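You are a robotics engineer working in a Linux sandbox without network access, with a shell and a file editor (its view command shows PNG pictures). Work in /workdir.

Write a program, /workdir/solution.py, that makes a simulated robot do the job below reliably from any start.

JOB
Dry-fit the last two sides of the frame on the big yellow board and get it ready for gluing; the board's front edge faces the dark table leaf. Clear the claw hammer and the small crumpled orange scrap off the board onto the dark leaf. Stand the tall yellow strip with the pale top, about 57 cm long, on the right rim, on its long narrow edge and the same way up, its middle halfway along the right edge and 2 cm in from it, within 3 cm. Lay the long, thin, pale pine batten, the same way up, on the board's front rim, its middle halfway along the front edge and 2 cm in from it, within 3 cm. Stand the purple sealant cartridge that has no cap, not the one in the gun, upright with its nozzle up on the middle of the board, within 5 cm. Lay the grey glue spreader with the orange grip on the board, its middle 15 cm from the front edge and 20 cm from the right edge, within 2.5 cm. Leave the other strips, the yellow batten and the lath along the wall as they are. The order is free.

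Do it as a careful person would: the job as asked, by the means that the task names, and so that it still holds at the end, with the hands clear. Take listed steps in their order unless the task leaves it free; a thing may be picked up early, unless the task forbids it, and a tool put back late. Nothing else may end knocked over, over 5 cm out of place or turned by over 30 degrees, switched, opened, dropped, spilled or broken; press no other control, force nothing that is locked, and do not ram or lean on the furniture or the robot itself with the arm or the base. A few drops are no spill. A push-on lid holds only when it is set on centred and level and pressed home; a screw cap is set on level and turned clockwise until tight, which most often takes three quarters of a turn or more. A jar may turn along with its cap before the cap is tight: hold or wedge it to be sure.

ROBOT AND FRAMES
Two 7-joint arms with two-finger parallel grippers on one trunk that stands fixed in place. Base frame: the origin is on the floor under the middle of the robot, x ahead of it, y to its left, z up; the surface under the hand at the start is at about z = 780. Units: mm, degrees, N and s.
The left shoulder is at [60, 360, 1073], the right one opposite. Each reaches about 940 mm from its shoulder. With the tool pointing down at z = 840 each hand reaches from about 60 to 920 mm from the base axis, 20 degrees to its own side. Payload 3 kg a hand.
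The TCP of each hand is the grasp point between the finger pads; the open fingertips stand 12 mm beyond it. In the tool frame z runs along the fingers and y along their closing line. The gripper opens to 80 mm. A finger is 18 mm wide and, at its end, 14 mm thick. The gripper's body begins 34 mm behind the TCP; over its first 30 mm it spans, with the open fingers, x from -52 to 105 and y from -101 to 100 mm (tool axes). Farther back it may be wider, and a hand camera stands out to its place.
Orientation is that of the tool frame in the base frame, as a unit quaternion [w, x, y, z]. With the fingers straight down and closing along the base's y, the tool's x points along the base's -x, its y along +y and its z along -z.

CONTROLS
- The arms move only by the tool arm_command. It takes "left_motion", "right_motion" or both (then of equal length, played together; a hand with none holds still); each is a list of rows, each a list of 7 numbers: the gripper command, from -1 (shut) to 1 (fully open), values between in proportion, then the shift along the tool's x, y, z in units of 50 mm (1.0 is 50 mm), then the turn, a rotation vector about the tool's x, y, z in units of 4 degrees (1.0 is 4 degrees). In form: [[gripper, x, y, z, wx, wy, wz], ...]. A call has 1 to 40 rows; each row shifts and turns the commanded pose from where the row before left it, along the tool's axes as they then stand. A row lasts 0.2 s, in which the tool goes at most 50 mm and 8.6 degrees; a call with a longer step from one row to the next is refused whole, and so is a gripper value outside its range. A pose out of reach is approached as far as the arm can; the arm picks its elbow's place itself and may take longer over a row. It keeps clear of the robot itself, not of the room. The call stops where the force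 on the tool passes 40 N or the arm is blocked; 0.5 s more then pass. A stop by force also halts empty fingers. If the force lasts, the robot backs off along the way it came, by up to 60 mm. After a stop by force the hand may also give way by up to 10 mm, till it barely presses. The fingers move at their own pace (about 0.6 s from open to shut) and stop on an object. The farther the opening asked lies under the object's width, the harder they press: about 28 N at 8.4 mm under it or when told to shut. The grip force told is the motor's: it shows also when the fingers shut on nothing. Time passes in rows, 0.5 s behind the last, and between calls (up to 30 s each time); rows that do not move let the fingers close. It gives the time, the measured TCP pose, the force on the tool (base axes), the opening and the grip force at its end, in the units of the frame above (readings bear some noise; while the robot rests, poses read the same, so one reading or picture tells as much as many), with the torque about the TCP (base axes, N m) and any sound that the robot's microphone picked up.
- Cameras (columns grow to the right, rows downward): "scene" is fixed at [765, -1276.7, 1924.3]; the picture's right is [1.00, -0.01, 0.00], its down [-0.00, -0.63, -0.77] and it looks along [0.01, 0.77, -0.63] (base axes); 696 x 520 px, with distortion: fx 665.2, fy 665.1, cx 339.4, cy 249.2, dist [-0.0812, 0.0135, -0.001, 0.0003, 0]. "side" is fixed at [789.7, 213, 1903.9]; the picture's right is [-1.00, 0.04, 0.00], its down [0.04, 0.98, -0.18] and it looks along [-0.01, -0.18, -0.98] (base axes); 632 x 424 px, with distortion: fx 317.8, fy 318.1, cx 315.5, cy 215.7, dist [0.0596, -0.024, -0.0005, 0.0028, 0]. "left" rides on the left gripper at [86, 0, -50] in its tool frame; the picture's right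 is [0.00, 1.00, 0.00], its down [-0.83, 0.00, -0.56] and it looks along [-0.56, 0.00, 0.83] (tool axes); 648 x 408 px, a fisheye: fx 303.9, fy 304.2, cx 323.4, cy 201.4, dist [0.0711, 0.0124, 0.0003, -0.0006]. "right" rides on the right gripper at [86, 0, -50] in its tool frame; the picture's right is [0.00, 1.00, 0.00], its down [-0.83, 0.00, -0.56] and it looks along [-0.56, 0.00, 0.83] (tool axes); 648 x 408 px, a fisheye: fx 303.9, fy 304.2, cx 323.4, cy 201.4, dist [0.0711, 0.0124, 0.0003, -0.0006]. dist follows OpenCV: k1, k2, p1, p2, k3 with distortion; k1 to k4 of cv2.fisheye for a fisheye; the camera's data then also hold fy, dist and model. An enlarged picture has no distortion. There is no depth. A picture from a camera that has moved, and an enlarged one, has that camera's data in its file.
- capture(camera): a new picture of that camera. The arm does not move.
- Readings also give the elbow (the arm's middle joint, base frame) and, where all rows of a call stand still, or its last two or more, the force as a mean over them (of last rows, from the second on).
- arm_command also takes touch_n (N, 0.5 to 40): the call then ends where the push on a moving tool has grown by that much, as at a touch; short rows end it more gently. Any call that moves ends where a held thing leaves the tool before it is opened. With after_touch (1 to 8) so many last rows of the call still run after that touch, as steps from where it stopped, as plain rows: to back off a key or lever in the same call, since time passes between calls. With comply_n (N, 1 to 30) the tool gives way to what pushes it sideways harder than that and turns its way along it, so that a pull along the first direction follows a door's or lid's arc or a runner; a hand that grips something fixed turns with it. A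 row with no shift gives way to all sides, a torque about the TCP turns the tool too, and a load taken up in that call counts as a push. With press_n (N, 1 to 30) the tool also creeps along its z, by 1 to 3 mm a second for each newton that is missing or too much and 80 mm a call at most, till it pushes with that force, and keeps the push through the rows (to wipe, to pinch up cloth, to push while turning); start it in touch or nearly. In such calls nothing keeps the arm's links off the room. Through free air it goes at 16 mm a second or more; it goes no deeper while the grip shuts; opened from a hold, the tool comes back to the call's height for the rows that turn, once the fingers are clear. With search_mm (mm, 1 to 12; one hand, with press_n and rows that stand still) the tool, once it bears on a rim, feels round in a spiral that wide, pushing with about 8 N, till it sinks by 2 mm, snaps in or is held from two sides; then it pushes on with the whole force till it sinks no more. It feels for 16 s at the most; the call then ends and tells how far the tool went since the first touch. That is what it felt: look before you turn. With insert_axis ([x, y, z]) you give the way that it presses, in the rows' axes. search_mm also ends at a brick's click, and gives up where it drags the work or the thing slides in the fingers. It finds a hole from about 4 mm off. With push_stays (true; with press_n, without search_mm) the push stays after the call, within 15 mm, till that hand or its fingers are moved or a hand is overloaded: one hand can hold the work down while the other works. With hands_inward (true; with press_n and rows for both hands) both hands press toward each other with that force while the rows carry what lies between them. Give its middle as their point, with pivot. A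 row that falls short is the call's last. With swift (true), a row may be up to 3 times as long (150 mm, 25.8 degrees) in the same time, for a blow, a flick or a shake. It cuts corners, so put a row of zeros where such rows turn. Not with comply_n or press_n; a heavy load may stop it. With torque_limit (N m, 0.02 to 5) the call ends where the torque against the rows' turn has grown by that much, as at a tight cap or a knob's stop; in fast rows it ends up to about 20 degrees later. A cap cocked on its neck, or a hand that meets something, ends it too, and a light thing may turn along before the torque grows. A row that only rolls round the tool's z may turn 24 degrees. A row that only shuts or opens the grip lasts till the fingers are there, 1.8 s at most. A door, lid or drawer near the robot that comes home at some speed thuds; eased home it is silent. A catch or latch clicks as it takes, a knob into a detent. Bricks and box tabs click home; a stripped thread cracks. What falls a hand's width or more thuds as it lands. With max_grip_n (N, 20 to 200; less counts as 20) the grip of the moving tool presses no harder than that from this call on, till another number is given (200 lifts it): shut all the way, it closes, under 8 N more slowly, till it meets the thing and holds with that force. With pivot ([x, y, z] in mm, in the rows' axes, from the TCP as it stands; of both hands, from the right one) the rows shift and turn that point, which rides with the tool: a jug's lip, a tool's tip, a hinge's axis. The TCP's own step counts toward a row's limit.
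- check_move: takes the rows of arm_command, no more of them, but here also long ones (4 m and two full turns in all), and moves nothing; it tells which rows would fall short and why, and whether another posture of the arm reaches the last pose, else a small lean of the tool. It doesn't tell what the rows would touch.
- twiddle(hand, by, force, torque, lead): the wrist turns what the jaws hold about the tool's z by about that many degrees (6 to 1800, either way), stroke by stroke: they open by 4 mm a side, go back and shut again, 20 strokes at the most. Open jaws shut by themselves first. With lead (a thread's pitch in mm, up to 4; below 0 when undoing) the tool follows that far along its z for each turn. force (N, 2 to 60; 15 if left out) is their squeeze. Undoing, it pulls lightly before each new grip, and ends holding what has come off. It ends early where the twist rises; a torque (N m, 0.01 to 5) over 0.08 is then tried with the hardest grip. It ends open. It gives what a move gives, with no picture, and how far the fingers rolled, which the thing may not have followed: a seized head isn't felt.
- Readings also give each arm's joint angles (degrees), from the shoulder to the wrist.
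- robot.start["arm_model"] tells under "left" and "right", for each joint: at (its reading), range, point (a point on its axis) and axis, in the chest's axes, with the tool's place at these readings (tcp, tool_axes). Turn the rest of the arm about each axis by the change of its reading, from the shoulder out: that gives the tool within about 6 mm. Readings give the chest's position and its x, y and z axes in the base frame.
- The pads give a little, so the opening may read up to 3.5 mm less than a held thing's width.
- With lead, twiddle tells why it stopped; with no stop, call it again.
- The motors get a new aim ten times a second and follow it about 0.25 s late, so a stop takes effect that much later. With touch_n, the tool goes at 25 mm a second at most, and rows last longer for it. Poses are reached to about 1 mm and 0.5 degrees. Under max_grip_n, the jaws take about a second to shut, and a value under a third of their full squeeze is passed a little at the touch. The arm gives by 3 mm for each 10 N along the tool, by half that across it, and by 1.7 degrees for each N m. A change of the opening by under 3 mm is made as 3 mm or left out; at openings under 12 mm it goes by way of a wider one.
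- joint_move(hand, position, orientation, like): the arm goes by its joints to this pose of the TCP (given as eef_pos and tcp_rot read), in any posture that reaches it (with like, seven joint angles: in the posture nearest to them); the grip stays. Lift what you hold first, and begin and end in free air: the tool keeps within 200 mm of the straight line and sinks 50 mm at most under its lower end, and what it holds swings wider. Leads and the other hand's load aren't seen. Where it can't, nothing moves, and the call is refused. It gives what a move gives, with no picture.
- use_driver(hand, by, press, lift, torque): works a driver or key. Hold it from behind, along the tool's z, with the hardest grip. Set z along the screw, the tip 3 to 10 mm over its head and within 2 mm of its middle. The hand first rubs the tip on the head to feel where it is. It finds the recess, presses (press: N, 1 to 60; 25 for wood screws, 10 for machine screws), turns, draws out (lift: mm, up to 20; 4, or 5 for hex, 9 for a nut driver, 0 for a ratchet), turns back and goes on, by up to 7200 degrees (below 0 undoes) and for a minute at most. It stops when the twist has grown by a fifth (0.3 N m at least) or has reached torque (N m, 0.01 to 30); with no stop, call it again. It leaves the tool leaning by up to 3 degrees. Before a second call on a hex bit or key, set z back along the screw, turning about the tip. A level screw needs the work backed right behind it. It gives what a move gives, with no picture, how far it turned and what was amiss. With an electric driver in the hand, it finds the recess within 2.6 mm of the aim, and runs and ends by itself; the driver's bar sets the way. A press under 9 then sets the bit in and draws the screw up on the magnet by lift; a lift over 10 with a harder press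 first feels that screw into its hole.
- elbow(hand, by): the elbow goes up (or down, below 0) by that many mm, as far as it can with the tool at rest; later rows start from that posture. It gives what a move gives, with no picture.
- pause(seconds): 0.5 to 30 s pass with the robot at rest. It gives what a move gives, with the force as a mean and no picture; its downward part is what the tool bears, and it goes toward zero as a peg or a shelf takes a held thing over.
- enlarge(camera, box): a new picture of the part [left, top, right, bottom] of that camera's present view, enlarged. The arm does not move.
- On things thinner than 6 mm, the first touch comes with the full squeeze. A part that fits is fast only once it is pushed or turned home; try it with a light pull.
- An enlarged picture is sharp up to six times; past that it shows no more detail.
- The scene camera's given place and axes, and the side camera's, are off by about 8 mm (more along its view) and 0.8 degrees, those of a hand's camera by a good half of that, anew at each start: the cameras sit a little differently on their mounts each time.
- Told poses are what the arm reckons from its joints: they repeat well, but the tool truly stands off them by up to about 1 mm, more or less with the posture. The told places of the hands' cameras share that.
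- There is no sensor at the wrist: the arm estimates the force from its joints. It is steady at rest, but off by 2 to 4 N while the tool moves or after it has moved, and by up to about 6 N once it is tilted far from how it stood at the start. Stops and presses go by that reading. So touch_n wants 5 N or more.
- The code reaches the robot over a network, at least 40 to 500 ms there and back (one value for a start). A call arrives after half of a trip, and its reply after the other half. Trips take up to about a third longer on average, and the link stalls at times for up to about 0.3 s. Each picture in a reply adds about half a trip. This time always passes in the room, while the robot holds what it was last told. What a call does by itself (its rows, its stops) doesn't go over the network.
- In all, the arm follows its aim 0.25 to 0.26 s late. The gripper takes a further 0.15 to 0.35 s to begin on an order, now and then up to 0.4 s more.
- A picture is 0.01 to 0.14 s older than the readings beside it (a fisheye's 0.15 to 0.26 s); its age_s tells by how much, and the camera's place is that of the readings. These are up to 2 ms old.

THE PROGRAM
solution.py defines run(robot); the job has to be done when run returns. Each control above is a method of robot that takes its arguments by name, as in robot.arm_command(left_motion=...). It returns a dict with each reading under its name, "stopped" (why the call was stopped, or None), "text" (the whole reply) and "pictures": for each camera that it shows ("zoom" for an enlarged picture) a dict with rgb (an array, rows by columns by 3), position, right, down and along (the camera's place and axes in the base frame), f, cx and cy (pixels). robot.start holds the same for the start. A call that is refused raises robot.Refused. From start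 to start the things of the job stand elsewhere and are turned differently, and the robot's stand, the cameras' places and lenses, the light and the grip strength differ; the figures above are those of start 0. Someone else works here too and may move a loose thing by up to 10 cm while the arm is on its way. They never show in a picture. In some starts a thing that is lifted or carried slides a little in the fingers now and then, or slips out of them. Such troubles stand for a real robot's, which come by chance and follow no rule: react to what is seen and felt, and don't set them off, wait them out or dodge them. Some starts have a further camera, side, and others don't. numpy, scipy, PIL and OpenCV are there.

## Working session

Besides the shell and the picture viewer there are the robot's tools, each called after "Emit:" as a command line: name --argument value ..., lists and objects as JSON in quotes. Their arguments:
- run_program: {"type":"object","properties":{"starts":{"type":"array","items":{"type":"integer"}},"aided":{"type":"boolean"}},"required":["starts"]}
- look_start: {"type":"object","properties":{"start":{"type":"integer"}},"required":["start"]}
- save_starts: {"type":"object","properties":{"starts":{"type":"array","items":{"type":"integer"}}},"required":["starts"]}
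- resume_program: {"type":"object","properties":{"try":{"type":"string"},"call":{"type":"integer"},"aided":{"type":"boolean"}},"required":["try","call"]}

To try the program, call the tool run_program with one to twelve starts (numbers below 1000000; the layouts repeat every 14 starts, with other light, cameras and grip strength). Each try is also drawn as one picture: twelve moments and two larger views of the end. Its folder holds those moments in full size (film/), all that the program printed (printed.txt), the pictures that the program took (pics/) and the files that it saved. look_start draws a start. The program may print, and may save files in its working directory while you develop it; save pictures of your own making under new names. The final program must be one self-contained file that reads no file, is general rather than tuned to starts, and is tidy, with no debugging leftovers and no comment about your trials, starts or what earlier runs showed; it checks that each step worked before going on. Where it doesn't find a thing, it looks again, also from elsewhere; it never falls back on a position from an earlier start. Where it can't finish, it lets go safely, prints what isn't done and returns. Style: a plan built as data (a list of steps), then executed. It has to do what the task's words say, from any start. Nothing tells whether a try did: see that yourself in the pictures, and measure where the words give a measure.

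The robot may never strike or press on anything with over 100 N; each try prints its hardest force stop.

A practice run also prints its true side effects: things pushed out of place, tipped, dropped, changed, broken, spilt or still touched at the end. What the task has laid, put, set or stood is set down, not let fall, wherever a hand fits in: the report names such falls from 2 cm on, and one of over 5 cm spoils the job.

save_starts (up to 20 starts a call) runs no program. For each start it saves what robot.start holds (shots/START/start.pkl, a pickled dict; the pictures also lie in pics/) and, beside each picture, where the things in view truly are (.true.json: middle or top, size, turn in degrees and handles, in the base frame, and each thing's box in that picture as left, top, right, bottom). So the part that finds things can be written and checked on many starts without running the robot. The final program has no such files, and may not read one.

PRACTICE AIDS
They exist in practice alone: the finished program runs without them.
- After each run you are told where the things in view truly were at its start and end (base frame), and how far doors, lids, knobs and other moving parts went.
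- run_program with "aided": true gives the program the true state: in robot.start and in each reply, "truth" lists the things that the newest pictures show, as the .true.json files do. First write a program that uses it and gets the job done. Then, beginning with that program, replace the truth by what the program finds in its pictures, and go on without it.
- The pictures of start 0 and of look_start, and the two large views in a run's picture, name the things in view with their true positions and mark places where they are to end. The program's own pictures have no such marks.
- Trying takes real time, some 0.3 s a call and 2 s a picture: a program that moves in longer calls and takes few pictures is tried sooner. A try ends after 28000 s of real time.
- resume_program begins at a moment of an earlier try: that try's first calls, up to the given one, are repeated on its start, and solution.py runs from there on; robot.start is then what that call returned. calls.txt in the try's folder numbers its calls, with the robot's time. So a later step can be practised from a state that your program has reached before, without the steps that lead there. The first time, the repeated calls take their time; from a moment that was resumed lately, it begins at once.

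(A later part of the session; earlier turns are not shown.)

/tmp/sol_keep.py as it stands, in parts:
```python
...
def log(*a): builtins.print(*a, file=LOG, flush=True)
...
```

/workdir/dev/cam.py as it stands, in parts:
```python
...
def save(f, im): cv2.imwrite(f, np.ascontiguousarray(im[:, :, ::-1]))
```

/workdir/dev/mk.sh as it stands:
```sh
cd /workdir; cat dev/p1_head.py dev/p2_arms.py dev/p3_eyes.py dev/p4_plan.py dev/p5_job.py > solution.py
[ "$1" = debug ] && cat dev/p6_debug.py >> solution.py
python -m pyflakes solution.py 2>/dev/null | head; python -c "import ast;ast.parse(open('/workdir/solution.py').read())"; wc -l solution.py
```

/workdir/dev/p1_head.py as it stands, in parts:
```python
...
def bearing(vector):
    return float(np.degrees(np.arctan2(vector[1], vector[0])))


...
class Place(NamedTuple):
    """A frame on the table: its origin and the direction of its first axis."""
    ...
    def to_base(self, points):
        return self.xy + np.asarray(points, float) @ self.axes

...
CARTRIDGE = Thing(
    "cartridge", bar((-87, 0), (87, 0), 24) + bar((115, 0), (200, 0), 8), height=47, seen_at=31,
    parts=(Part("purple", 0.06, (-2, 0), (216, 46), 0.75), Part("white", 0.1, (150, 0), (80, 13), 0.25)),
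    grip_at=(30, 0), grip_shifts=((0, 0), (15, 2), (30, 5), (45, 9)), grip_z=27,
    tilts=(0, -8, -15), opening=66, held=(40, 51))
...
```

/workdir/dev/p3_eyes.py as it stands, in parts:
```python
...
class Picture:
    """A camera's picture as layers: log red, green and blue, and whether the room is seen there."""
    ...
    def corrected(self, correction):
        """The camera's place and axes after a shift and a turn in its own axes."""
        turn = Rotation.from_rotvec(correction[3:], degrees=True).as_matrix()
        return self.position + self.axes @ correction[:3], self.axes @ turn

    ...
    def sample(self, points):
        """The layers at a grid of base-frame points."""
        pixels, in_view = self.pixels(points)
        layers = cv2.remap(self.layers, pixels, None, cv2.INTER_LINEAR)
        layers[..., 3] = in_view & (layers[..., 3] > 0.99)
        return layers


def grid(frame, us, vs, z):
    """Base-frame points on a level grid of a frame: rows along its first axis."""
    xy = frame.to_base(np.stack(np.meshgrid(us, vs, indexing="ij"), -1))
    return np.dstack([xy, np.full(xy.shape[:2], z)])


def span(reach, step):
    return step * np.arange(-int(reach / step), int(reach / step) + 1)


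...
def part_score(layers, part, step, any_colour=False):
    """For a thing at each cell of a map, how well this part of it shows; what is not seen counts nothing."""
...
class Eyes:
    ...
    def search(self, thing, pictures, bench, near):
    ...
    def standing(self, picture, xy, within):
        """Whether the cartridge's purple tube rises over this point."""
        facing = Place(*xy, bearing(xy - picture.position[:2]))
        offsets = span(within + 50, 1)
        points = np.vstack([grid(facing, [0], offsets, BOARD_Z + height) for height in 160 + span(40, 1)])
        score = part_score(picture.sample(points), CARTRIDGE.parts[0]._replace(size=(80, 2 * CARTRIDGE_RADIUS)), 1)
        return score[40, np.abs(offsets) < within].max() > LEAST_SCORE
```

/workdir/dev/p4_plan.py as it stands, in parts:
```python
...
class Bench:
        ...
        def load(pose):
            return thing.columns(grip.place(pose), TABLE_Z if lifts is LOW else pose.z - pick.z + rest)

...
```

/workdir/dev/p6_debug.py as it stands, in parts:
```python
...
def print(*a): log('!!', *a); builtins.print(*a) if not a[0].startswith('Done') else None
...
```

View /workdir/runs/022_start141/film.png

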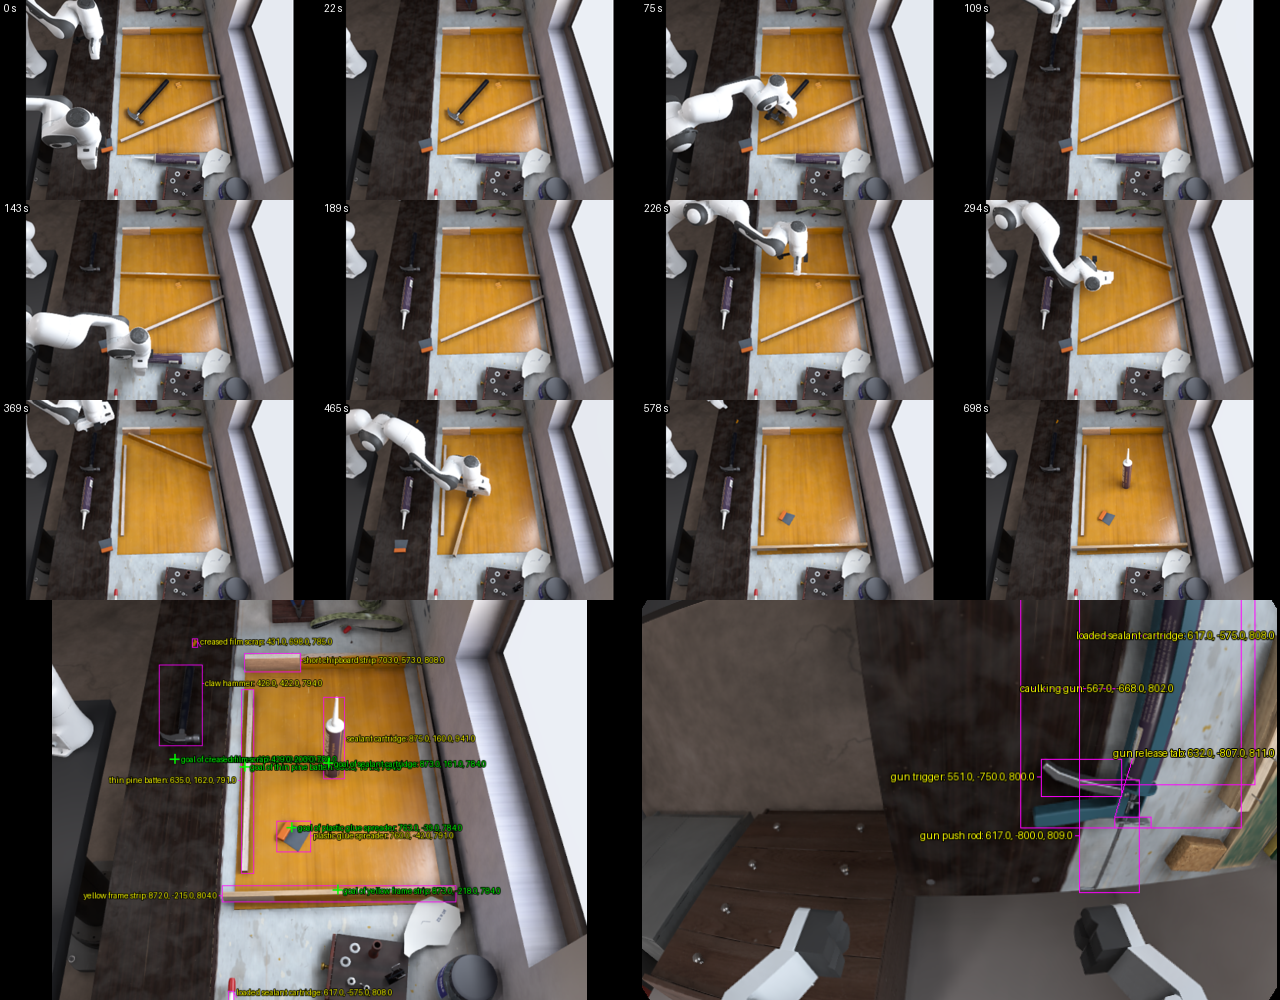

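```bash
cd /workdir; cat > /tmp/st2.py <<'E'
import sys, glob, pickle, re, collections
sys.path.insert(0,'/workdir'); import numpy as np, solution as S
from PIL import Image
out=[]; ims=[]
for d in sorted(glob.glob('/workdir/runs/019_*')+glob.glob('/workdir/runs/022_*')):
    L=open(d+'/log.txt').read(); P,C,cal=pickle.load(open(d+'/seen.pkl','rb'))
    i=int(re.search(r'standing (\d+)',L).group(1)); x,y=map(float,re.findall(r'\[(\d+), (\d+), 9\d\d, -?\d+, \d+\]\n',L)[-1])
    p=S.Picture(P[i],P[i]['camera']); p.position,p.axes=p.corrected(cal[2][p.camera]); ims.append(P[i]['rgb'])
    def f(xy):
        facing=S.Place(*xy,S.bearing(xy-p.position[:2])); off=S.span(85,1)
        pts=np.vstack([S.grid(facing,[0],off,S.BOARD_Z+h) for h in 160+S.span(40,1)])
        s=S.part_score(p.sample(pts),S.CARTRIDGE.parts[0]._replace(size=(80,47)),1)[40]; return round(float(s[abs(off)<35].max()),2)
    fr=S.Place(x,y,S.bearing(np.array([x,y])-p.position[:2]))
    out.append([f(fr.to_base((0,v))) for v in (0,-160,-100,100,160)])
print(np.array(out).T)
Image.fromarray(np.hstack(ims[:2])).save('/tmp/a.png')
E
python /tmp/st2.py
```

```text
[[ 0.27  0.25  0.27  0.27  0.24  0.23  0.23  0.25  0.24  0.23  0.26  0.25
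   0.22  0.27  0.26  0.21  0.24  0.23]
 [-0.16 -0.17 -0.13 -0.18 -0.18 -0.18 -0.18 -0.17 -0.18 -0.16 -0.17 -0.18
  -0.18 -0.17 -0.17 -0.18 -0.18 -0.18]
 [-0.18 -0.18 -0.18 -0.18 -0.18 -0.18 -0.18 -0.18 -0.18 -0.18 -0.17 -0.18
  -0.17 -0.18 -0.18 -0.18 -0.18 -0.18]
 [-0.16 -0.17 -0.15 -0.15 -0.17 -0.17 -0.15 -0.16 -0.16 -0.17 -0.14 -0.15
  -0.16 -0.16 -0.16 -0.15 -0.17 -0.16]
 [-0.17 -0.18 -0.15 -0.16 -0.17 -0.16 -0.15 -0.16 -0.16 -0.17 -0.14 -0.16
  -0.17 -0.16 -0.17 -0.15 -0.16 -0.16]]
```

View /tmp/a.png

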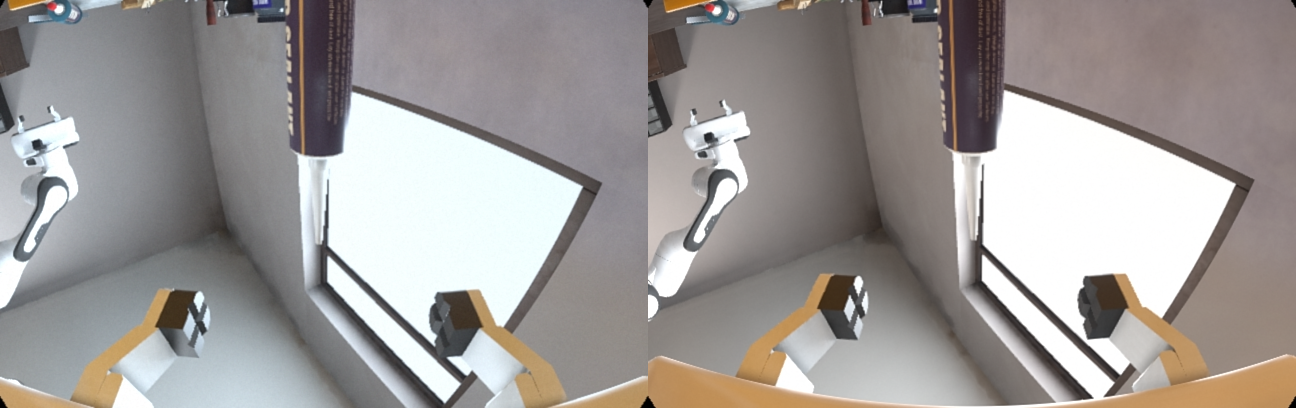

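```bash
cd /workdir; sed -i 's/return score\[40, np.abs(offsets) < within\].max() > LEAST_SCORE$/return score[40, np.abs(offsets) < within].max() > LEAST_SCORE \/ 3/' dev/p3_eyes.py; sh dev/mk.sh; grep -n "LEAST_SCORE" solution.py; grep -n "open(\|pickle\|truth\|log(" solution.py; awk 'length>120' solution.py
```

```text
1266 solution.py
449:LEAST_SCORE = 0.15
729:        return place if score > LEAST_SCORE else None
738:            found = found.at(along, 0) if score > LEAST_SCORE and abs(along) < 35 else None
747:        return score[40, np.abs(offsets) < within].max() > LEAST_SCORE / 3
460:        self.layers = np.dstack([np.log(rgb + 10), np.ones(rgb.shape[:2], np.float32)])
510:    return np.float32(np.clip((green - blue - 0.15) / 0.3, 0, 1) * (red > green) * (red > np.log(80)))
```

Emit:
run_program --starts '[500011,500017,612346,734519,28802,90917,333337,4471,851250,262158,77004,918283]'

```text
start 500011: the program ran to its end; ended at 636 s after 235 calls; force stops 0; side effects: none; picture: runs/025_start500011/film.png
truly, at the start (base frame, mm): claw hammer middle [783.0, 67.0, 798.0], turned -129.0 degrees; dark table leaf top [429.0, 200.0, 780.0], turned -90.0 degrees; creased film scrap middle [945.0, 160.0, 789.0], its own corners [[925.0, 173.0, 784.0], [938.0, 137.0, 784.0], [965.0, 147.0, 784.0], [952.0, 183.0, 784.0]], 82% lying open; yellow frame strip middle [899.0, 208.0, 810.0], turned 176.0 degrees; right rim strip on the yellow board top [872.0, -218.0, 784.0], turned -90.0 degrees; thin pine batten middle [909.0, -53.0, 797.0], turned -157.0 degrees; front rim on the yellow board top [633.0, 161.0, 784.0], turned -90.0 degrees; sealant cartridge middle [855.0, -273.0, 803.0], turned -94.0 degrees; yellow board top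 [872.0, 161.0, 784.0], turned -90.0 degrees; plastic glue spreader middle [554.0, -191.0, 787.0], turned -165.0 degrees; red nozzle cap middle [616.0, -424.0, 808.0], turned -180.0 degrees; washer middle [875.0, -385.0, 827.0], turned -90.0 degrees; washer middle [899.0, -355.0, 827.0], turned -90.0 degrees; nut middle [885.0, -430.0, 830.0], turned -70.0 degrees; desk stand drawer middle [900.0, -402.0, 798.0], slid to 0.0 (shut 0.0, open 100.0); wing nut middle [918.0, -446.0, 836.0], turned -30.0 degrees
truly, at the end (base frame, mm): claw hammer middle [428.0, 423.0, 794.0], turned -90.0 degrees; dark table leaf top [429.0, 200.0, 780.0], turned -90.0 degrees; creased film scrap middle [435.0, 697.0, 786.0], its own corners [[429.0, 680.0, 785.0], [436.0, 686.0, 782.0], [446.0, 711.0, 780.0], [425.0, 703.0, 781.0]], 28% lying open; yellow frame strip middle [872.0, -216.0, 804.0], turned 0.0 degrees; right rim strip on the yellow board top [872.0, -218.0, 784.0], turned -90.0 degrees; thin pine batten middle [636.0, 162.0, 791.0], turned -90.0 degrees; front rim on the yellow board top [633.0, 160.0, 784.0], turned -90.0 degrees; sealant cartridge middle [875.0, 162.0, 942.0], turned 46.0 degrees; yellow board top [872.0, 160.0, 784.0], turned -90.0 degrees; plastic glue spreader middle [765.0, -38.0, 791.0], turned 180.0 degrees; gun trigger middle [551.0, -750.0, 800.0], turned to -0.0 degrees (shut 0.0, open 26.0); caulking gun middle [567.0, -668.0, 802.0], turned 90.0 degrees; loaded sealant cartridge middle [617.0, -575.0, 808.0], turned -180.0 degrees; gun push rod middle [617.0, -800.0, 809.0], slid to 0.0 (shut -40.0, open 150.0); gun release tab middle [632.0, -807.0, 811.0], turned to -0.0 degrees (shut 0.0, open 18.0); red nozzle cap middle [616.0,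 -424.0, 808.0], turned -180.0 degrees
truly, parts that move: desk stand drawer slides from 0 (shut) to 100 (open) mm: 0 at the start, 0 to 0 on the way, 0 at the end; gun trigger turns from 0 (shut) to 26 (open) degrees: -0 at the start, -0 to -0 on the way, -0 at the end; gun push rod slides from -40 (shut) to 150 (open) mm: 0 at the start, 0 to 0 on the way, 0 at the end; gun release tab turns from 0 (shut) to 18 (open) degrees: -0 at the start, -0 to -0 on the way, -0 at the end; left clip handle turns from 0 (shut) to 142 (open) degrees: 0 at the start, 0 to 0 on the way, 0 at the end; right clip handle turns from 0 (shut) to 142 (open) degrees: 0 at the start, 0 to 0 on the way, 0 at the end; first started nail slides from 0 (shut) to 21 (open) mm: 0 at the start, 0 to 0 on the way, 0 at the end
Trying again to make room: the fingers missed the spreader.
Done: clear the hammer onto the leaf.
Done: take the cartridge away from the right rim.
Done: set the strip aside, so that it and the batten need not cross.
Done: clear the scrap onto the leaf.
Done: lay the batten on the front rim.
Done: stand the strip on the right rim.
Done: lay the spreader on the board.
Done: stand the cartridge on the middle of the board.

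start 500017: the program ran to its end; ended at 691 s after 273 calls; force stops 2, the hardest at 43 N; side effects: none; picture: runs/025_start500017/film.png
truly, at the start (base frame, mm): claw hammer middle [783.0, 167.0, 798.0], turned -129.0 degrees; dark table leaf top [429.0, 300.0, 780.0], turned -90.0 degrees; creased film scrap middle [945.0, 260.0, 789.0], its own corners [[925.0, 273.0, 784.0], [938.0, 237.0, 784.0], [965.0, 247.0, 784.0], [952.0, 283.0, 784.0]], 82% lying open; yellow frame strip middle [899.0, 308.0, 810.0], turned 176.0 degrees; right rim strip on the yellow board top [872.0, -118.0, 784.0], turned -90.0 degrees; thin pine batten middle [909.0, 47.0, 797.0], turned -157.0 degrees; front rim on the yellow board top [633.0, 261.0, 784.0], turned -90.0 degrees; sealant cartridge middle [855.0, -173.0, 803.0], turned -94.0 degrees; yellow board top [872.0, 261.0, 784.0], turned -90.0 degrees; plastic glue spreader middle [493.0, -313.0, 787.0], turned 67.0 degrees; red nozzle cap middle [616.0, -324.0, 808.0], turned -180.0 degrees; washer middle [875.0, -285.0, 827.0], turned -90.0 degrees; washer middle [899.0, -255.0, 827.0], turned -90.0 degrees; nut middle [885.0, -330.0, 830.0], turned -70.0 degrees; desk stand drawer middle [900.0, -302.0, 798.0], slid to 0.0 (shut 0.0, open 100.0); wing nut middle [918.0, -346.0, 836.0], turned -30.0 degrees
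truly, at the end (base frame, mm): claw hammer middle [418.0, 439.0, 794.0], turned -87.0 degrees; dark table leaf top [429.0, 300.0, 780.0], turned -90.0 degrees; creased film scrap middle [423.0, 692.0, 787.0], its own corners [[431.0, 679.0, 780.0], [432.0, 684.0, 780.0], [418.0, 707.0, 780.0], [411.0, 689.0, 787.0]], 21% lying open; yellow frame strip middle [873.0, -115.0, 804.0], turned 0.0 degrees; right rim strip on the yellow board top [873.0, -118.0, 784.0], turned -90.0 degrees; thin pine batten middle [632.0, 262.0, 791.0], turned -90.0 degrees; front rim on the yellow board top [633.0, 260.0, 784.0], turned -90.0 degrees; sealant cartridge middle [873.0, 263.0, 942.0], turned 53.0 degrees; yellow board top [873.0, 260.0, 784.0], turned -90.0 degrees; plastic glue spreader middle [760.0, 60.0, 791.0], turned 61.0 degrees; gun trigger middle [551.0, -650.0, 800.0], turned to -0.0 degrees (shut 0.0, open 26.0); caulking gun middle [567.0, -568.0, 802.0], turned 90.0 degrees; gun push rod middle [617.0, -700.0, 809.0], slid to 0.0 (shut -40.0, open 150.0); gun release tab middle [632.0, -707.0, 811.0], turned to -0.0 degrees (shut 0.0, open 18.0); loaded sealant cartridge middle [617.0, -475.0, 808.0], turned -180.0 degrees; short chipboard strip middle [703.0, 673.0, 808.0], turned 180.0 degrees
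truly, parts that move: desk stand drawer slides from 0 (shut) to 100 (open) mm: 0 at the start, 0 to 0 on the way, 0 at the end; gun trigger turns from 0 (shut) to 26 (open) degrees: -0 at the start, -0 to -0 on the way, -0 at the end; gun push rod slides from -40 (shut) to 150 (open) mm: 0 at the start, 0 to 0 on the way, 0 at the end; gun release tab turns from 0 (shut) to 18 (open) degrees: -0 at the start, -0 to -0 on the way, -0 at the end; left clip handle turns from 0 (shut) to 142 (open) degrees: 0 at the start, 0 to 0 on the way, 0 at the end; right clip handle turns from 0 (shut) to 142 (open) degrees: 0 at the start, 0 to 0 on the way, 0 at the end; first started nail slides from 0 (shut) to 21 (open) mm: 0 at the start, 0 to 0 on the way, 0 at the end
Trying again to clear the hammer onto the leaf: the left hand did not arrive (stopped in row 29 (left hand): the force on the tool passed its limit at 40 N (the readings are from after the stop); the commanded pose is now the measured one).
Trying again to clear the hammer onto the leaf: the fingers missed the hammer.
Trying again to clear the hammer onto the leaf: the fingers missed the hammer.
Trying again to lay the spreader on the board: the left hand did not arrive (stopped in row 17 (left hand): the held thing left the tool; the commanded pose is now the measured one).
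Done: clear the hammer onto the leaf.
Done: take the cartridge away from the right rim.
Done: set the strip aside, so that it and the batten need not cross.
Done: clear the scrap onto the leaf.
Done: lay the batten on the front rim.
Done: stand the strip on the right rim.
Done: lay the spreader on the board.
Done: stand the cartridge on the middle of the board.

start 612346: the program ran to its end; ended at 641 s after 231 calls; force stops 0; side effects: none; picture: runs/025_start612346/film.png
truly, at the start (base frame, mm): claw hammer middle [733.0, 67.0, 798.0], turned -129.0 degrees; dark table leaf top [379.0, 200.0, 780.0], turned -90.0 degrees; creased film scrap middle [895.0, 160.0, 789.0], its own corners [[875.0, 173.0, 784.0], [888.0, 137.0, 784.0], [915.0, 147.0, 784.0], [902.0, 183.0, 784.0]], 82% lying open; yellow frame strip middle [849.0, 208.0, 810.0], turned 176.0 degrees; right rim strip on the yellow board top [822.0, -218.0, 784.0], turned -90.0 degrees; thin pine batten middle [859.0, -53.0, 797.0], turned -157.0 degrees; front rim on the yellow board top [583.0, 161.0, 784.0], turned -90.0 degrees; sealant cartridge middle [805.0, -273.0, 803.0], turned -94.0 degrees; yellow board top [822.0, 161.0, 784.0], turned -90.0 degrees; plastic glue spreader middle [463.0, -221.0, 787.0], turned -95.0 degrees; red nozzle cap middle [566.0, -424.0, 808.0], turned -180.0 degrees; washer middle [825.0, -385.0, 827.0], turned -90.0 degrees; washer middle [849.0, -355.0, 827.0], turned -90.0 degrees; nut middle [835.0, -430.0, 830.0], turned -70.0 degrees; desk stand drawer middle [850.0, -402.0, 798.0], slid to 0.0 (shut 0.0, open 100.0); wing nut middle [868.0, -446.0, 836.0], turned -30.0 degrees
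truly, at the end (base frame, mm): claw hammer middle [375.0, 422.0, 794.0], turned -90.0 degrees; dark table leaf top [379.0, 200.0, 780.0], turned -90.0 degrees; creased film scrap middle [379.0, 694.0, 786.0], its own corners [[386.0, 680.0, 780.0], [390.0, 686.0, 780.0], [373.0, 708.0, 780.0], [368.0, 702.0, 780.0]], 21% lying open; yellow frame strip middle [820.0, -215.0, 804.0], turned 0.0 degrees; right rim strip on the yellow board top [823.0, -218.0, 784.0], turned -90.0 degrees; thin pine batten middle [583.0, 164.0, 791.0], turned -90.0 degrees; front rim on the yellow board top [583.0, 161.0, 784.0], turned -90.0 degrees; sealant cartridge middle [825.0, 159.0, 941.0], turned 46.0 degrees; yellow board top [823.0, 161.0, 784.0], turned -90.0 degrees; plastic glue spreader middle [703.0, -43.0, 791.0], turned -90.0 degrees; gun trigger middle [501.0, -750.0, 800.0], turned to -0.0 degrees (shut 0.0, open 26.0); caulking gun middle [517.0, -668.0, 802.0], turned 90.0 degrees; loaded sealant cartridge middle [567.0, -575.0, 808.0], turned -180.0 degrees; gun push rod middle [567.0, -800.0, 809.0], slid to 0.0 (shut -40.0, open 150.0); gun release tab middle [582.0, -807.0, 811.0], turned to -0.0 degrees (shut 0.0, open 18.0); short chipboard strip middle [653.0, 573.0, 808.0], turned 180.0 degrees
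truly, parts that move: desk stand drawer slides from 0 (shut) to 100 (open) mm: 0 at the start, 0 to 0 on the way, 0 at the end; gun trigger turns from 0 (shut) to 26 (open) degrees: -0 at the start, -0 to -0 on the way, -0 at the end; gun push rod slides from -40 (shut) to 150 (open) mm: 0 at the start, 0 to 0 on the way, 0 at the end; gun release tab turns from 0 (shut) to 18 (open) degrees: -0 at the start, -0 to -0 on the way, -0 at the end; left clip handle turns from 0 (shut) to 142 (open) degrees: 0 at the start, 0 to 0 on the way, 0 at the end; right clip handle turns from 0 (shut) to 142 (open) degrees: 0 at the start, 0 to 0 on the way, 0 at the end
Trying again to lay the spreader on the board: the fingers missed the spreader.
Done: clear the hammer onto the leaf.
Done: take the cartridge away from the right rim.
Done: set the strip aside, so that it and the batten need not cross.
Done: clear the scrap onto the leaf.
Done: lay the batten on the front rim.
Done: stand the strip on the right rim.
Done: lay the spreader on the board.
Done: stand the cartridge on the middle of the board.

start 734519: the program ran to its end; ended at 531 s after 218 calls; force stops 0; side effects: none; picture: runs/025_start734519/film.png
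truly, at the start (base frame, mm): claw hammer middle [683.0, 117.0, 798.0], turned -129.0 degrees; dark table leaf top [329.0, 250.0, 780.0], turned -90.0 degrees; creased film scrap middle [845.0, 210.0, 789.0], its own corners [[825.0, 223.0, 784.0], [839.0, 187.0, 784.0], [865.0, 197.0, 784.0], [852.0, 233.0, 784.0]], 82% lying open; yellow frame strip middle [799.0, 258.0, 810.0], turned 176.0 degrees; right rim strip on the yellow board top [772.0, -168.0, 784.0], turned -90.0 degrees; thin pine batten middle [809.0, -3.0, 797.0], turned -157.0 degrees; front rim on the yellow board top [533.0, 210.0, 784.0], turned -90.0 degrees; sealant cartridge middle [755.0, -223.0, 803.0], turned -94.0 degrees; yellow board top [773.0, 210.0, 784.0], turned -90.0 degrees; plastic glue spreader middle [454.0, -281.0, 787.0], turned -67.0 degrees; red nozzle cap middle [516.0, -374.0, 808.0], turned -180.0 degrees; yellow board middle [773.0, 210.0, 782.0], turned -90.0 degrees; washer middle [775.0, -335.0, 827.0], turned -90.0 degrees; washer middle [799.0, -305.0, 827.0], turned -90.0 degrees; short chipboard strip middle [603.0, 623.0, 808.0], turned 180.0 degrees; nut middle [785.0, -380.0, 830.0], turned -70.0 degrees
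truly, at the end (base frame, mm): claw hammer middle [303.0, 422.0, 794.0], turned -91.0 degrees; dark table leaf top [329.0, 250.0, 780.0], turned -90.0 degrees; creased film scrap middle [333.0, 690.0, 786.0], its own corners [[338.0, 676.0, 780.0], [343.0, 682.0, 781.0], [327.0, 704.0, 780.0], [323.0, 699.0, 780.0]], 21% lying open; yellow frame strip middle [769.0, -167.0, 804.0], turned 0.0 degrees; right rim strip on the yellow board top [772.0, -168.0, 784.0], turned -90.0 degrees; thin pine batten middle [535.0, 209.0, 791.0], turned -90.0 degrees; front rim on the yellow board top [533.0, 210.0, 784.0], turned -90.0 degrees; sealant cartridge middle [775.0, 210.0, 942.0], turned 48.0 degrees; yellow board top [773.0, 210.0, 784.0], turned -90.0 degrees; plastic glue spreader middle [663.0, 8.0, 791.0], turned 0.0 degrees; gun trigger middle [451.0, -700.0, 800.0], turned to -0.0 degrees (shut 0.0, open 26.0); caulking gun middle [467.0, -618.0, 802.0], turned 90.0 degrees; loaded sealant cartridge middle [517.0, -526.0, 808.0], turned -180.0 degrees; gun push rod middle [517.0, -750.0, 809.0], slid to 0.0 (shut -40.0, open 150.0); gun release tab middle [532.0, -758.0, 811.0], turned to -0.0 degrees (shut 0.0, open 18.0); short chipboard strip middle [603.0, 623.0, 808.0], turned 180.0 degrees
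truly, parts that move: gun trigger turns from 0 (shut) to 26 (open) degrees: -0 at the start, -0 to -0 on the way, -0 at the end; gun push rod slides from -40 (shut) to 150 (open) mm: 0 at the start, 0 to 0 on the way, 0 at the end; gun release tab turns from 0 (shut) to 18 (open) degrees: -0 at the start, -0 to -0 on the way, -0 at the end; desk stand drawer slides from 0 (shut) to 100 (open) mm: 0 at the start, 0 to 0 on the way, 0 at the end; left clip handle turns from 0 (shut) to 142 (open) degrees: 0 at the start, 0 to 0 on the way, 0 at the end; right clip handle turns from 0 (shut) to 142 (open) degrees: 0 at the start, 0 to 0 on the way, 0 at the end; first started nail slides from 0 (shut) to 21 (open) mm: 0 at the start, 0 to 0 on the way, 0 at the end
Done: clear the hammer onto the leaf.
Done: take the cartridge away from the right rim.
Done: set the strip aside, so that it and the batten need not cross.
Done: clear the scrap onto the leaf.
Done: lay the batten on the front rim.
Done: stand the strip on the right rim.
Done: lay the spreader on the board.
Done: stand the cartridge on the middle of the board.

start 28802: the program ran to its end; ended at 656 s after 233 calls; force stops 0; side effects: none; picture: runs/025_start28802/film.png
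truly, at the start (base frame, mm): claw hammer middle [683.0, 67.0, 798.0], turned -129.0 degrees; dark table leaf top [329.0, 200.0, 780.0], turned -90.0 degrees; creased film scrap middle [845.0, 160.0, 789.0], its own corners [[825.0, 173.0, 784.0], [838.0, 137.0, 784.0], [865.0, 147.0, 784.0], [852.0, 183.0, 784.0]], 82% lying open; yellow frame strip middle [799.0, 208.0, 810.0], turned 176.0 degrees; right rim strip on the yellow board top [772.0, -218.0, 784.0], turned -90.0 degrees; thin pine batten middle [809.0, -53.0, 797.0], turned -157.0 degrees; front rim on the yellow board top [533.0, 160.0, 784.0], turned -90.0 degrees; sealant cartridge middle [755.0, -273.0, 803.0], turned -94.0 degrees; yellow board top [773.0, 160.0, 784.0], turned -90.0 degrees; plastic glue spreader middle [454.0, -293.0, 787.0], turned 128.0 degrees; red nozzle cap middle [516.0, -424.0, 808.0], turned -180.0 degrees; washer middle [775.0, -385.0, 827.0], turned -90.0 degrees; washer middle [799.0, -355.0, 827.0], turned -90.0 degrees; nut middle [785.0, -430.0, 830.0], turned -70.0 degrees; desk stand drawer middle [800.0, -402.0, 798.0], slid to 0.0 (shut 0.0, open 100.0); wing nut middle [818.0, -446.0, 836.0], turned -30.0 degrees
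truly, at the end (base frame, mm): claw hammer middle [328.0, 364.0, 794.0], turned -91.0 degrees; dark table leaf top [329.0, 200.0, 780.0], turned -90.0 degrees; creased film scrap middle [336.0, 690.0, 787.0], its own corners [[349.0, 681.0, 780.0], [349.0, 689.0, 782.0], [325.0, 700.0, 780.0], [325.0, 695.0, 780.0]], 18% lying open; yellow frame strip middle [772.0, -218.0, 804.0], turned 0.0 degrees; right rim strip on the yellow board top [772.0, -218.0, 784.0], turned -90.0 degrees; thin pine batten middle [535.0, 159.0, 791.0], turned -90.0 degrees; front rim on the yellow board top [533.0, 160.0, 784.0], turned -90.0 degrees; sealant cartridge middle [774.0, 158.0, 941.0], turned 45.0 degrees; yellow board top [773.0, 160.0, 784.0], turned -90.0 degrees; plastic glue spreader middle [670.0, -34.0, 791.0], turned 120.0 degrees; caulking gun middle [467.0, -668.0, 802.0], turned 90.0 degrees; gun trigger middle [451.0, -750.0, 800.0], turned to -0.0 degrees (shut 0.0, open 26.0); loaded sealant cartridge middle [517.0, -576.0, 808.0], turned -180.0 degrees; gun push rod middle [517.0, -800.0, 809.0], slid to 0.0 (shut -40.0, open 150.0); gun release tab middle [532.0, -808.0, 811.0], turned to -0.0 degrees (shut 0.0, open 18.0); short chipboard strip middle [603.0, 573.0, 808.0], turned 180.0 degrees
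truly, parts that move: desk stand drawer slides from 0 (shut) to 100 (open) mm: 0 at the start, 0 to 0 on the way, 0 at the end; gun trigger turns from 0 (shut) to 26 (open) degrees: -0 at the start, -0 to -0 on the way, -0 at the end; gun push rod slides from -40 (shut) to 150 (open) mm: 0 at the start, 0 to 0 on the way, 0 at the end; gun release tab turns from 0 (shut) to 18 (open) degrees: -0 at the start, -0 to -0 on the way, -0 at the end; left clip handle turns from 0 (shut) to 142 (open) degrees: 0 at the start, 0 to 0 on the way, 0 at the end; right clip handle turns from 0 (shut) to 142 (open) degrees: 0 at the start, 0 to 0 on the way, 0 at the end
Trying again to lay the spreader on the board: the fingers missed the spreader.
Done: clear the hammer onto the leaf.
Done: take the cartridge away from the right rim.
Done: set the strip aside, so that it and the batten need not cross.
Done: clear the scrap onto the leaf.
Done: lay the batten on the front rim.
Done: stand the strip on the right rim.
Done: lay the spreader on the board.
Done: stand the cartridge on the middle of the board.

start 90917: the program ran to its end; ended at 637 s after 240 calls; force stops 0; side effects: none; picture: runs/025_start90917/film.png
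truly, at the start (base frame, mm): claw hammer middle [783.0, 67.0, 798.0], turned -129.0 degrees; dark table leaf top [429.0, 200.0, 780.0], turned -90.0 degrees; creased film scrap middle [945.0, 160.0, 789.0], its own corners [[925.0, 173.0, 784.0], [938.0, 137.0, 784.0], [965.0, 147.0, 784.0], [952.0, 183.0, 784.0]], 82% lying open; yellow frame strip middle [899.0, 208.0, 810.0], turned 176.0 degrees; right rim strip on the yellow board top [872.0, -218.0, 784.0], turned -90.0 degrees; thin pine batten middle [909.0, -53.0, 797.0], turned -157.0 degrees; front rim on the yellow board top [633.0, 161.0, 784.0], turned -90.0 degrees; sealant cartridge middle [855.0, -273.0, 803.0], turned -94.0 degrees; yellow board top [872.0, 161.0, 784.0], turned -90.0 degrees; plastic glue spreader middle [554.0, -191.0, 787.0], turned -165.0 degrees; red nozzle cap middle [616.0, -424.0, 808.0], turned -180.0 degrees; washer middle [875.0, -385.0, 827.0], turned -90.0 degrees; washer middle [899.0, -355.0, 827.0], turned -90.0 degrees; loaded sealant cartridge middle [617.0, -575.0, 808.0], turned -180.0 degrees; nut middle [885.0, -430.0, 830.0], turned -70.0 degrees; desk stand drawer middle [900.0, -402.0, 798.0], slid to 0.0 (shut 0.0, open 100.0)
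truly, at the end (base frame, mm): claw hammer middle [399.0, 367.0, 794.0], turned -90.0 degrees; dark table leaf top [429.0, 200.0, 780.0], turned -90.0 degrees; creased film scrap middle [423.0, 691.0, 786.0], its own corners [[439.0, 687.0, 780.0], [435.0, 692.0, 781.0], [410.0, 701.0, 780.0], [411.0, 685.0, 781.0]], 25% lying open; yellow frame strip middle [871.0, -215.0, 804.0], turned 0.0 degrees; right rim strip on the yellow board top [873.0, -218.0, 784.0], turned -90.0 degrees; thin pine batten middle [633.0, 163.0, 791.0], turned -90.0 degrees; front rim on the yellow board top [633.0, 161.0, 784.0], turned -90.0 degrees; sealant cartridge middle [875.0, 159.0, 942.0], turned 46.0 degrees; yellow board top [873.0, 161.0, 784.0], turned -90.0 degrees; plastic glue spreader middle [761.0, -31.0, 791.0], turned 179.0 degrees; gun trigger middle [551.0, -750.0, 800.0], turned to -0.0 degrees (shut 0.0, open 26.0); caulking gun middle [567.0, -668.0, 802.0], turned 90.0 degrees; loaded sealant cartridge middle [617.0, -575.0, 808.0], turned -180.0 degrees; gun push rod middle [617.0, -800.0, 809.0], slid to 0.0 (shut -40.0, open 150.0); gun release tab middle [632.0, -807.0, 811.0], turned to -0.0 degrees (shut 0.0, open 18.0); red nozzle cap middle [616.0, -424.0, 808.0], turned -180.0 degrees
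truly, parts that move: desk stand drawer slides from 0 (shut) to 100 (open) mm: 0 at the start, 0 to 0 on the way, 0 at the end; gun trigger turns from 0 (shut) to 26 (open) degrees: -0 at the start, -0 to -0 on the way, -0 at the end; gun push rod slides from -40 (shut) to 150 (open) mm: 0 at the start, 0 to 0 on the way, 0 at the end; gun release tab turns from 0 (shut) to 18 (open) degrees: -0 at the start, -0 to -0 on the way, -0 at the end; left clip handle turns from 0 (shut) to 142 (open) degrees: 0 at the start, 0 to 0 on the way, 0 at the end; right clip handle turns from 0 (shut) to 142 (open) degrees: 0 at the start, 0 to 0 on the way, 0 at the end
Done: clear the hammer onto the leaf.
Done: take the cartridge away from the right rim.
Done: set the strip aside, so that it and the batten need not cross.
Done: clear the scrap onto the leaf.
Done: lay the batten on the front rim.
Done: stand the strip on the right rim.
Done: lay the spreader on the board.
Done: stand the cartridge on the middle of the board.

start 333337: the program ran to its end; ended at 548 s after 222 calls; force stops 0; side effects: none; picture: runs/025_start333337/film.png
truly, at the start (base frame, mm): claw hammer middle [683.0, 167.0, 798.0], turned -129.0 degrees; dark table leaf top [329.0, 300.0, 780.0], turned -90.0 degrees; creased film scrap middle [845.0, 260.0, 789.0], its own corners [[825.0, 273.0, 784.0], [839.0, 237.0, 784.0], [865.0, 247.0, 784.0], [852.0, 283.0, 784.0]], 82% lying open; yellow frame strip middle [799.0, 308.0, 810.0], turned 176.0 degrees; right rim strip on the yellow board top [772.0, -118.0, 784.0], turned -90.0 degrees; thin pine batten middle [809.0, 47.0, 797.0], turned -157.0 degrees; front rim on the yellow board top [533.0, 260.0, 784.0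], turned -90.0 degrees; sealant cartridge middle [755.0, -173.0, 803.0], turned -94.0 degrees; yellow board top [773.0, 260.0, 784.0], turned -90.0 degrees; plastic glue spreader middle [417.0, -75.0, 787.0], turned -44.0 degrees; red nozzle cap middle [516.0, -324.0, 808.0], turned -180.0 degrees; washer middle [775.0, -285.0, 827.0], turned -90.0 degrees; washer middle [799.0, -255.0, 827.0], turned -90.0 degrees; nut middle [785.0, -330.0, 830.0], turned -70.0 degrees; wing nut middle [818.0, -346.0, 836.0], turned -30.0 degrees; desk stand drawer middle [800.0, -302.0, 798.0], slid to 0.0 (shut 0.0, open 100.0)
truly, at the end (base frame, mm): claw hammer middle [324.0, 421.0, 794.0], turned -90.0 degrees; dark table leaf top [329.0, 300.0, 780.0], turned -90.0 degrees; creased film scrap middle [326.0, 687.0, 786.0], its own corners [[317.0, 675.0, 780.0], [322.0, 673.0, 780.0], [335.0, 698.0, 780.0], [329.0, 700.0, 780.0]], 19% lying open; yellow frame strip middle [765.0, -116.0, 804.0], turned 0.0 degrees; right rim strip on the yellow board top [772.0, -118.0, 784.0], turned -90.0 degrees; thin pine batten middle [533.0, 261.0, 791.0], turned -90.0 degrees; front rim on the yellow board top [533.0, 260.0, 784.0], turned -90.0 degrees; sealant cartridge middle [774.0, 261.0, 941.0], turned 52.0 degrees; yellow board top [773.0, 260.0, 784.0], turned -90.0 degrees; plastic glue spreader middle [656.0, 56.0, 791.0], turned -60.0 degrees; gun trigger middle [451.0, -650.0, 800.0], turned to -0.0 degrees (shut 0.0, open 26.0); caulking gun middle [467.0, -568.0, 802.0], turned 90.0 degrees; gun push rod middle [517.0, -700.0, 809.0], slid to 0.0 (shut -40.0, open 150.0); gun release tab middle [532.0, -708.0, 811.0], turned to -0.0 degrees (shut 0.0, open 18.0);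 loaded sealant cartridge middle [517.0, -476.0, 808.0], turned -180.0 degrees; short chipboard strip middle [603.0, 673.0, 808.0], turned 180.0 degrees
truly, parts that move: desk stand drawer slides from 0 (shut) to 100 (open) mm: 0 at the start, 0 to 0 on the way, 0 at the end; gun trigger turns from 0 (shut) to 26 (open) degrees: -0 at the start, -0 to -0 on the way, -0 at the end; gun push rod slides from -40 (shut) to 150 (open) mm: 0 at the start, 0 to 0 on the way, 0 at the end; gun release tab turns from 0 (shut) to 18 (open) degrees: -0 at the start, -0 to -0 on the way, -0 at the end; third started nail slides from 0 (shut) to 21 (open) mm: 0 at the start, 0 to 0 on the way, 0 at the end; left clip handle turns from 0 (shut) to 142 (open) degrees: 0 at the start, 0 to 0 on the way, 0 at the end; right clip handle turns from 0 (shut) to 142 (open) degrees: 0 at the start, 0 to 0 on the way, 0 at the end; binder clip jaw turns from 0 (shut) to 40 (open) degrees: -0 at the start, -0 to -0 on the way, -0 at the end
Done: clear the hammer onto the leaf.
Done: take the cartridge away from the right rim.
Done: set the strip aside, so that it and the batten need not cross.
Done: clear the scrap onto the leaf.
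Done: lay the batten on the front rim.
Done: stand the strip on the right rim.
Done: lay the spreader on the board.
Done: stand the cartridge on the middle of the board.

start 4471: the program ran to its end; ended at 545 s after 216 calls; force stops 0; side effects: none; picture: runs/025_start4471/film.png
truly, at the start (base frame, mm): claw hammer middle [733.0, 117.0, 798.0], turned -129.0 degrees; dark table leaf top [379.0, 250.0, 780.0], turned -90.0 degrees; creased film scrap middle [895.0, 210.0, 789.0], its own corners [[875.0, 223.0, 784.0], [889.0, 187.0, 784.0], [915.0, 197.0, 784.0], [902.0, 233.0, 784.0]], 82% lying open; yellow frame strip middle [849.0, 258.0, 810.0], turned 176.0 degrees; right rim strip on the yellow board top [822.0, -168.0, 784.0], turned -90.0 degrees; thin pine batten middle [859.0, -3.0, 797.0], turned -157.0 degrees; front rim on the yellow board top [583.0, 210.0, 784.0], turned -90.0 degrees; sealant cartridge middle [805.0, -223.0, 803.0], turned -94.0 degrees; yellow board top [823.0, 210.0, 784.0], turned -90.0 degrees; plastic glue spreader middle [457.0, -128.0, 787.0], turned 80.0 degrees; washer middle [825.0, -335.0, 827.0], turned -90.0 degrees; washer middle [849.0, -305.0, 827.0], turned -90.0 degrees; red nozzle cap middle [566.0, -374.0, 808.0], turned -180.0 degrees; nut middle [835.0, -380.0, 830.0], turned -70.0 degrees; desk stand drawer middle [850.0, -352.0, 798.0], slid to 0.0 (shut 0.0, open 100.0); wing nut middle [868.0, -396.0, 836.0], turned -30.0 degrees
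truly, at the end (base frame, mm): claw hammer middle [377.0, 422.0, 794.0], turned -90.0 degrees; dark table leaf top [379.0, 250.0, 780.0], turned -90.0 degrees; creased film scrap middle [383.0, 689.0, 786.0], its own corners [[379.0, 675.0, 780.0], [387.0, 675.0, 780.0], [386.0, 703.0, 780.0], [381.0, 702.0, 780.0]], 17% lying open; yellow frame strip middle [826.0, -166.0, 804.0], turned 0.0 degrees; right rim strip on the yellow board top [822.0, -168.0, 784.0], turned -90.0 degrees; thin pine batten middle [583.0, 212.0, 791.0], turned -90.0 degrees; front rim on the yellow board top [583.0, 210.0, 784.0], turned -90.0 degrees; sealant cartridge middle [826.0, 211.0, 942.0], turned 49.0 degrees; yellow board top [823.0, 210.0, 784.0], turned -90.0 degrees; plastic glue spreader middle [722.0, 9.0, 791.0], turned 90.0 degrees; gun trigger middle [501.0, -700.0, 800.0], turned to -0.0 degrees (shut 0.0, open 26.0); caulking gun middle [517.0, -618.0, 802.0], turned 90.0 degrees; loaded sealant cartridge middle [567.0, -526.0, 808.0], turned -180.0 degrees; gun push rod middle [567.0, -750.0, 809.0], slid to 0.0 (shut -40.0, open 150.0); gun release tab middle [582.0, -758.0, 811.0], turned to -0.0 degrees (shut 0.0, open 18.0); short chipboard strip middle [653.0, 623.0, 808.0], turned 180.0 degrees
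truly, parts that move: desk stand drawer slides from 0 (shut) to 100 (open) mm: 0 at the start, 0 to 0 on the way, 0 at the end; gun release tab turns from 0 (shut) to 18 (open) degrees: -0 at the start, -0 to -0 on the way, -0 at the end; gun trigger turns from 0 (shut) to 26 (open) degrees: -0 at the start, -0 to -0 on the way, -0 at the end; left clip handle turns from 0 (shut) to 142 (open) degrees: 0 at the start, 0 to 0 on the way, 0 at the end; right clip handle turns from 0 (shut) to 142 (open) degrees: 0 at the start, 0 to 0 on the way, 0 at the end; gun push rod slides from -40 (shut) to 150 (open) mm: 0 at the start, 0 to 0 on the way, 0 at the end
Done: clear the hammer onto the leaf.
Done: take the cartridge away from the right rim.
Done: set the strip aside, so that it and the batten need not cross.
Done: clear the scrap onto the leaf.
Done: lay the batten on the front rim.
Done: stand the strip on the right rim.
Done: lay the spreader on the board.
Done: stand the cartridge on the middle of the board.

start 851250: the program ran to its end; ended at 584 s after 231 calls; force stops 0; side effects: none; picture: runs/025_start851250/film.png
truly, at the start (base frame, mm): claw hammer middle [733.0, 117.0, 798.0], turned -129.0 degrees; dark table leaf top [379.0, 250.0, 780.0], turned -90.0 degrees; creased film scrap middle [895.0, 210.0, 789.0], its own corners [[875.0, 223.0, 784.0], [889.0, 187.0, 784.0], [915.0, 197.0, 784.0], [902.0, 233.0, 784.0]], 82% lying open; yellow frame strip middle [849.0, 258.0, 810.0], turned 176.0 degrees; right rim strip on the yellow board top [822.0, -168.0, 784.0], turned -90.0 degrees; thin pine batten middle [859.0, -3.0, 797.0], turned -157.0 degrees; front rim on the yellow board top [583.0, 210.0, 784.0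], turned -90.0 degrees; sealant cartridge middle [805.0, -223.0, 803.0], turned -94.0 degrees; yellow board top [823.0, 210.0, 784.0], turned -90.0 degrees; plastic glue spreader middle [476.0, -154.0, 787.0], turned 95.0 degrees; red nozzle cap middle [566.0, -374.0, 808.0], turned -180.0 degrees; washer middle [825.0, -335.0, 827.0], turned -90.0 degrees; washer middle [849.0, -305.0, 827.0], turned -90.0 degrees; short chipboard strip middle [653.0, 623.0, 808.0], turned 180.0 degrees; nut middle [835.0, -380.0, 830.0], turned -70.0 degrees; yellow board middle [823.0, 210.0, 782.0], turned -90.0 degrees
truly, at the end (base frame, mm): claw hammer middle [375.0, 424.0, 794.0], turned -90.0 degrees; dark table leaf top [379.0, 250.0, 780.0], turned -90.0 degrees; creased film scrap middle [379.0, 686.0, 786.0], its own corners [[375.0, 672.0, 780.0], [383.0, 673.0, 780.0], [382.0, 701.0, 780.0], [376.0, 699.0, 780.0]], 21% lying open; yellow frame strip middle [814.0, -165.0, 804.0], turned 0.0 degrees; right rim strip on the yellow board top [822.0, -168.0, 784.0], turned -90.0 degrees; thin pine batten middle [582.0, 212.0, 791.0], turned -90.0 degrees; front rim on the yellow board top [583.0, 210.0, 784.0], turned -90.0 degrees; sealant cartridge middle [824.0, 209.0, 941.0], turned 48.0 degrees; yellow board top [823.0, 210.0, 784.0], turned -90.0 degrees; plastic glue spreader middle [714.0, 7.0, 791.0], turned 120.0 degrees; gun trigger middle [501.0, -700.0, 800.0], turned to -0.0 degrees (shut 0.0, open 26.0); caulking gun middle [517.0, -618.0, 802.0], turned 90.0 degrees; loaded sealant cartridge middle [567.0, -526.0, 808.0], turned -180.0 degrees; gun push rod middle [567.0, -750.0, 809.0], slid to 0.0 (shut -40.0, open 150.0); gun release tab middle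 [582.0, -758.0, 811.0], turned to -0.0 degrees (shut 0.0, open 18.0); short chipboard strip middle [653.0, 623.0, 808.0], turned 180.0 degrees
truly, parts that move: gun trigger turns from 0 (shut) to 26 (open) degrees: -0 at the start, -0 to -0 on the way, -0 at the end; gun push rod slides from -40 (shut) to 150 (open) mm: 0 at the start, 0 to 0 on the way, 0 at the end; gun release tab turns from 0 (shut) to 18 (open) degrees: -0 at the start, -0 to -0 on the way, -0 at the end; desk stand drawer slides from 0 (shut) to 100 (open) mm: 0 at the start, 0 to 0 on the way, 0 at the end; left clip handle turns from 0 (shut) to 142 (open) degrees: 0 at the start, 0 to 0 on the way, 0 at the end; right clip handle turns from 0 (shut) to 142 (open) degrees: 0 at the start, 0 to 0 on the way, 0 at the end
Done: clear the hammer onto the leaf.
Done: take the cartridge away from the right rim.
Done: set the strip aside, so that it and the batten need not cross.
Done: clear the scrap onto the leaf.
Done: lay the batten on the front rim.
Done: stand the strip on the right rim.
Done: lay the spreader on the board.
Done: stand the cartridge on the middle of the board.

start 262158: the program ran to its end; ended at 541 s after 215 calls; force stops 0; side effects: none; picture: runs/025_start262158/film.png
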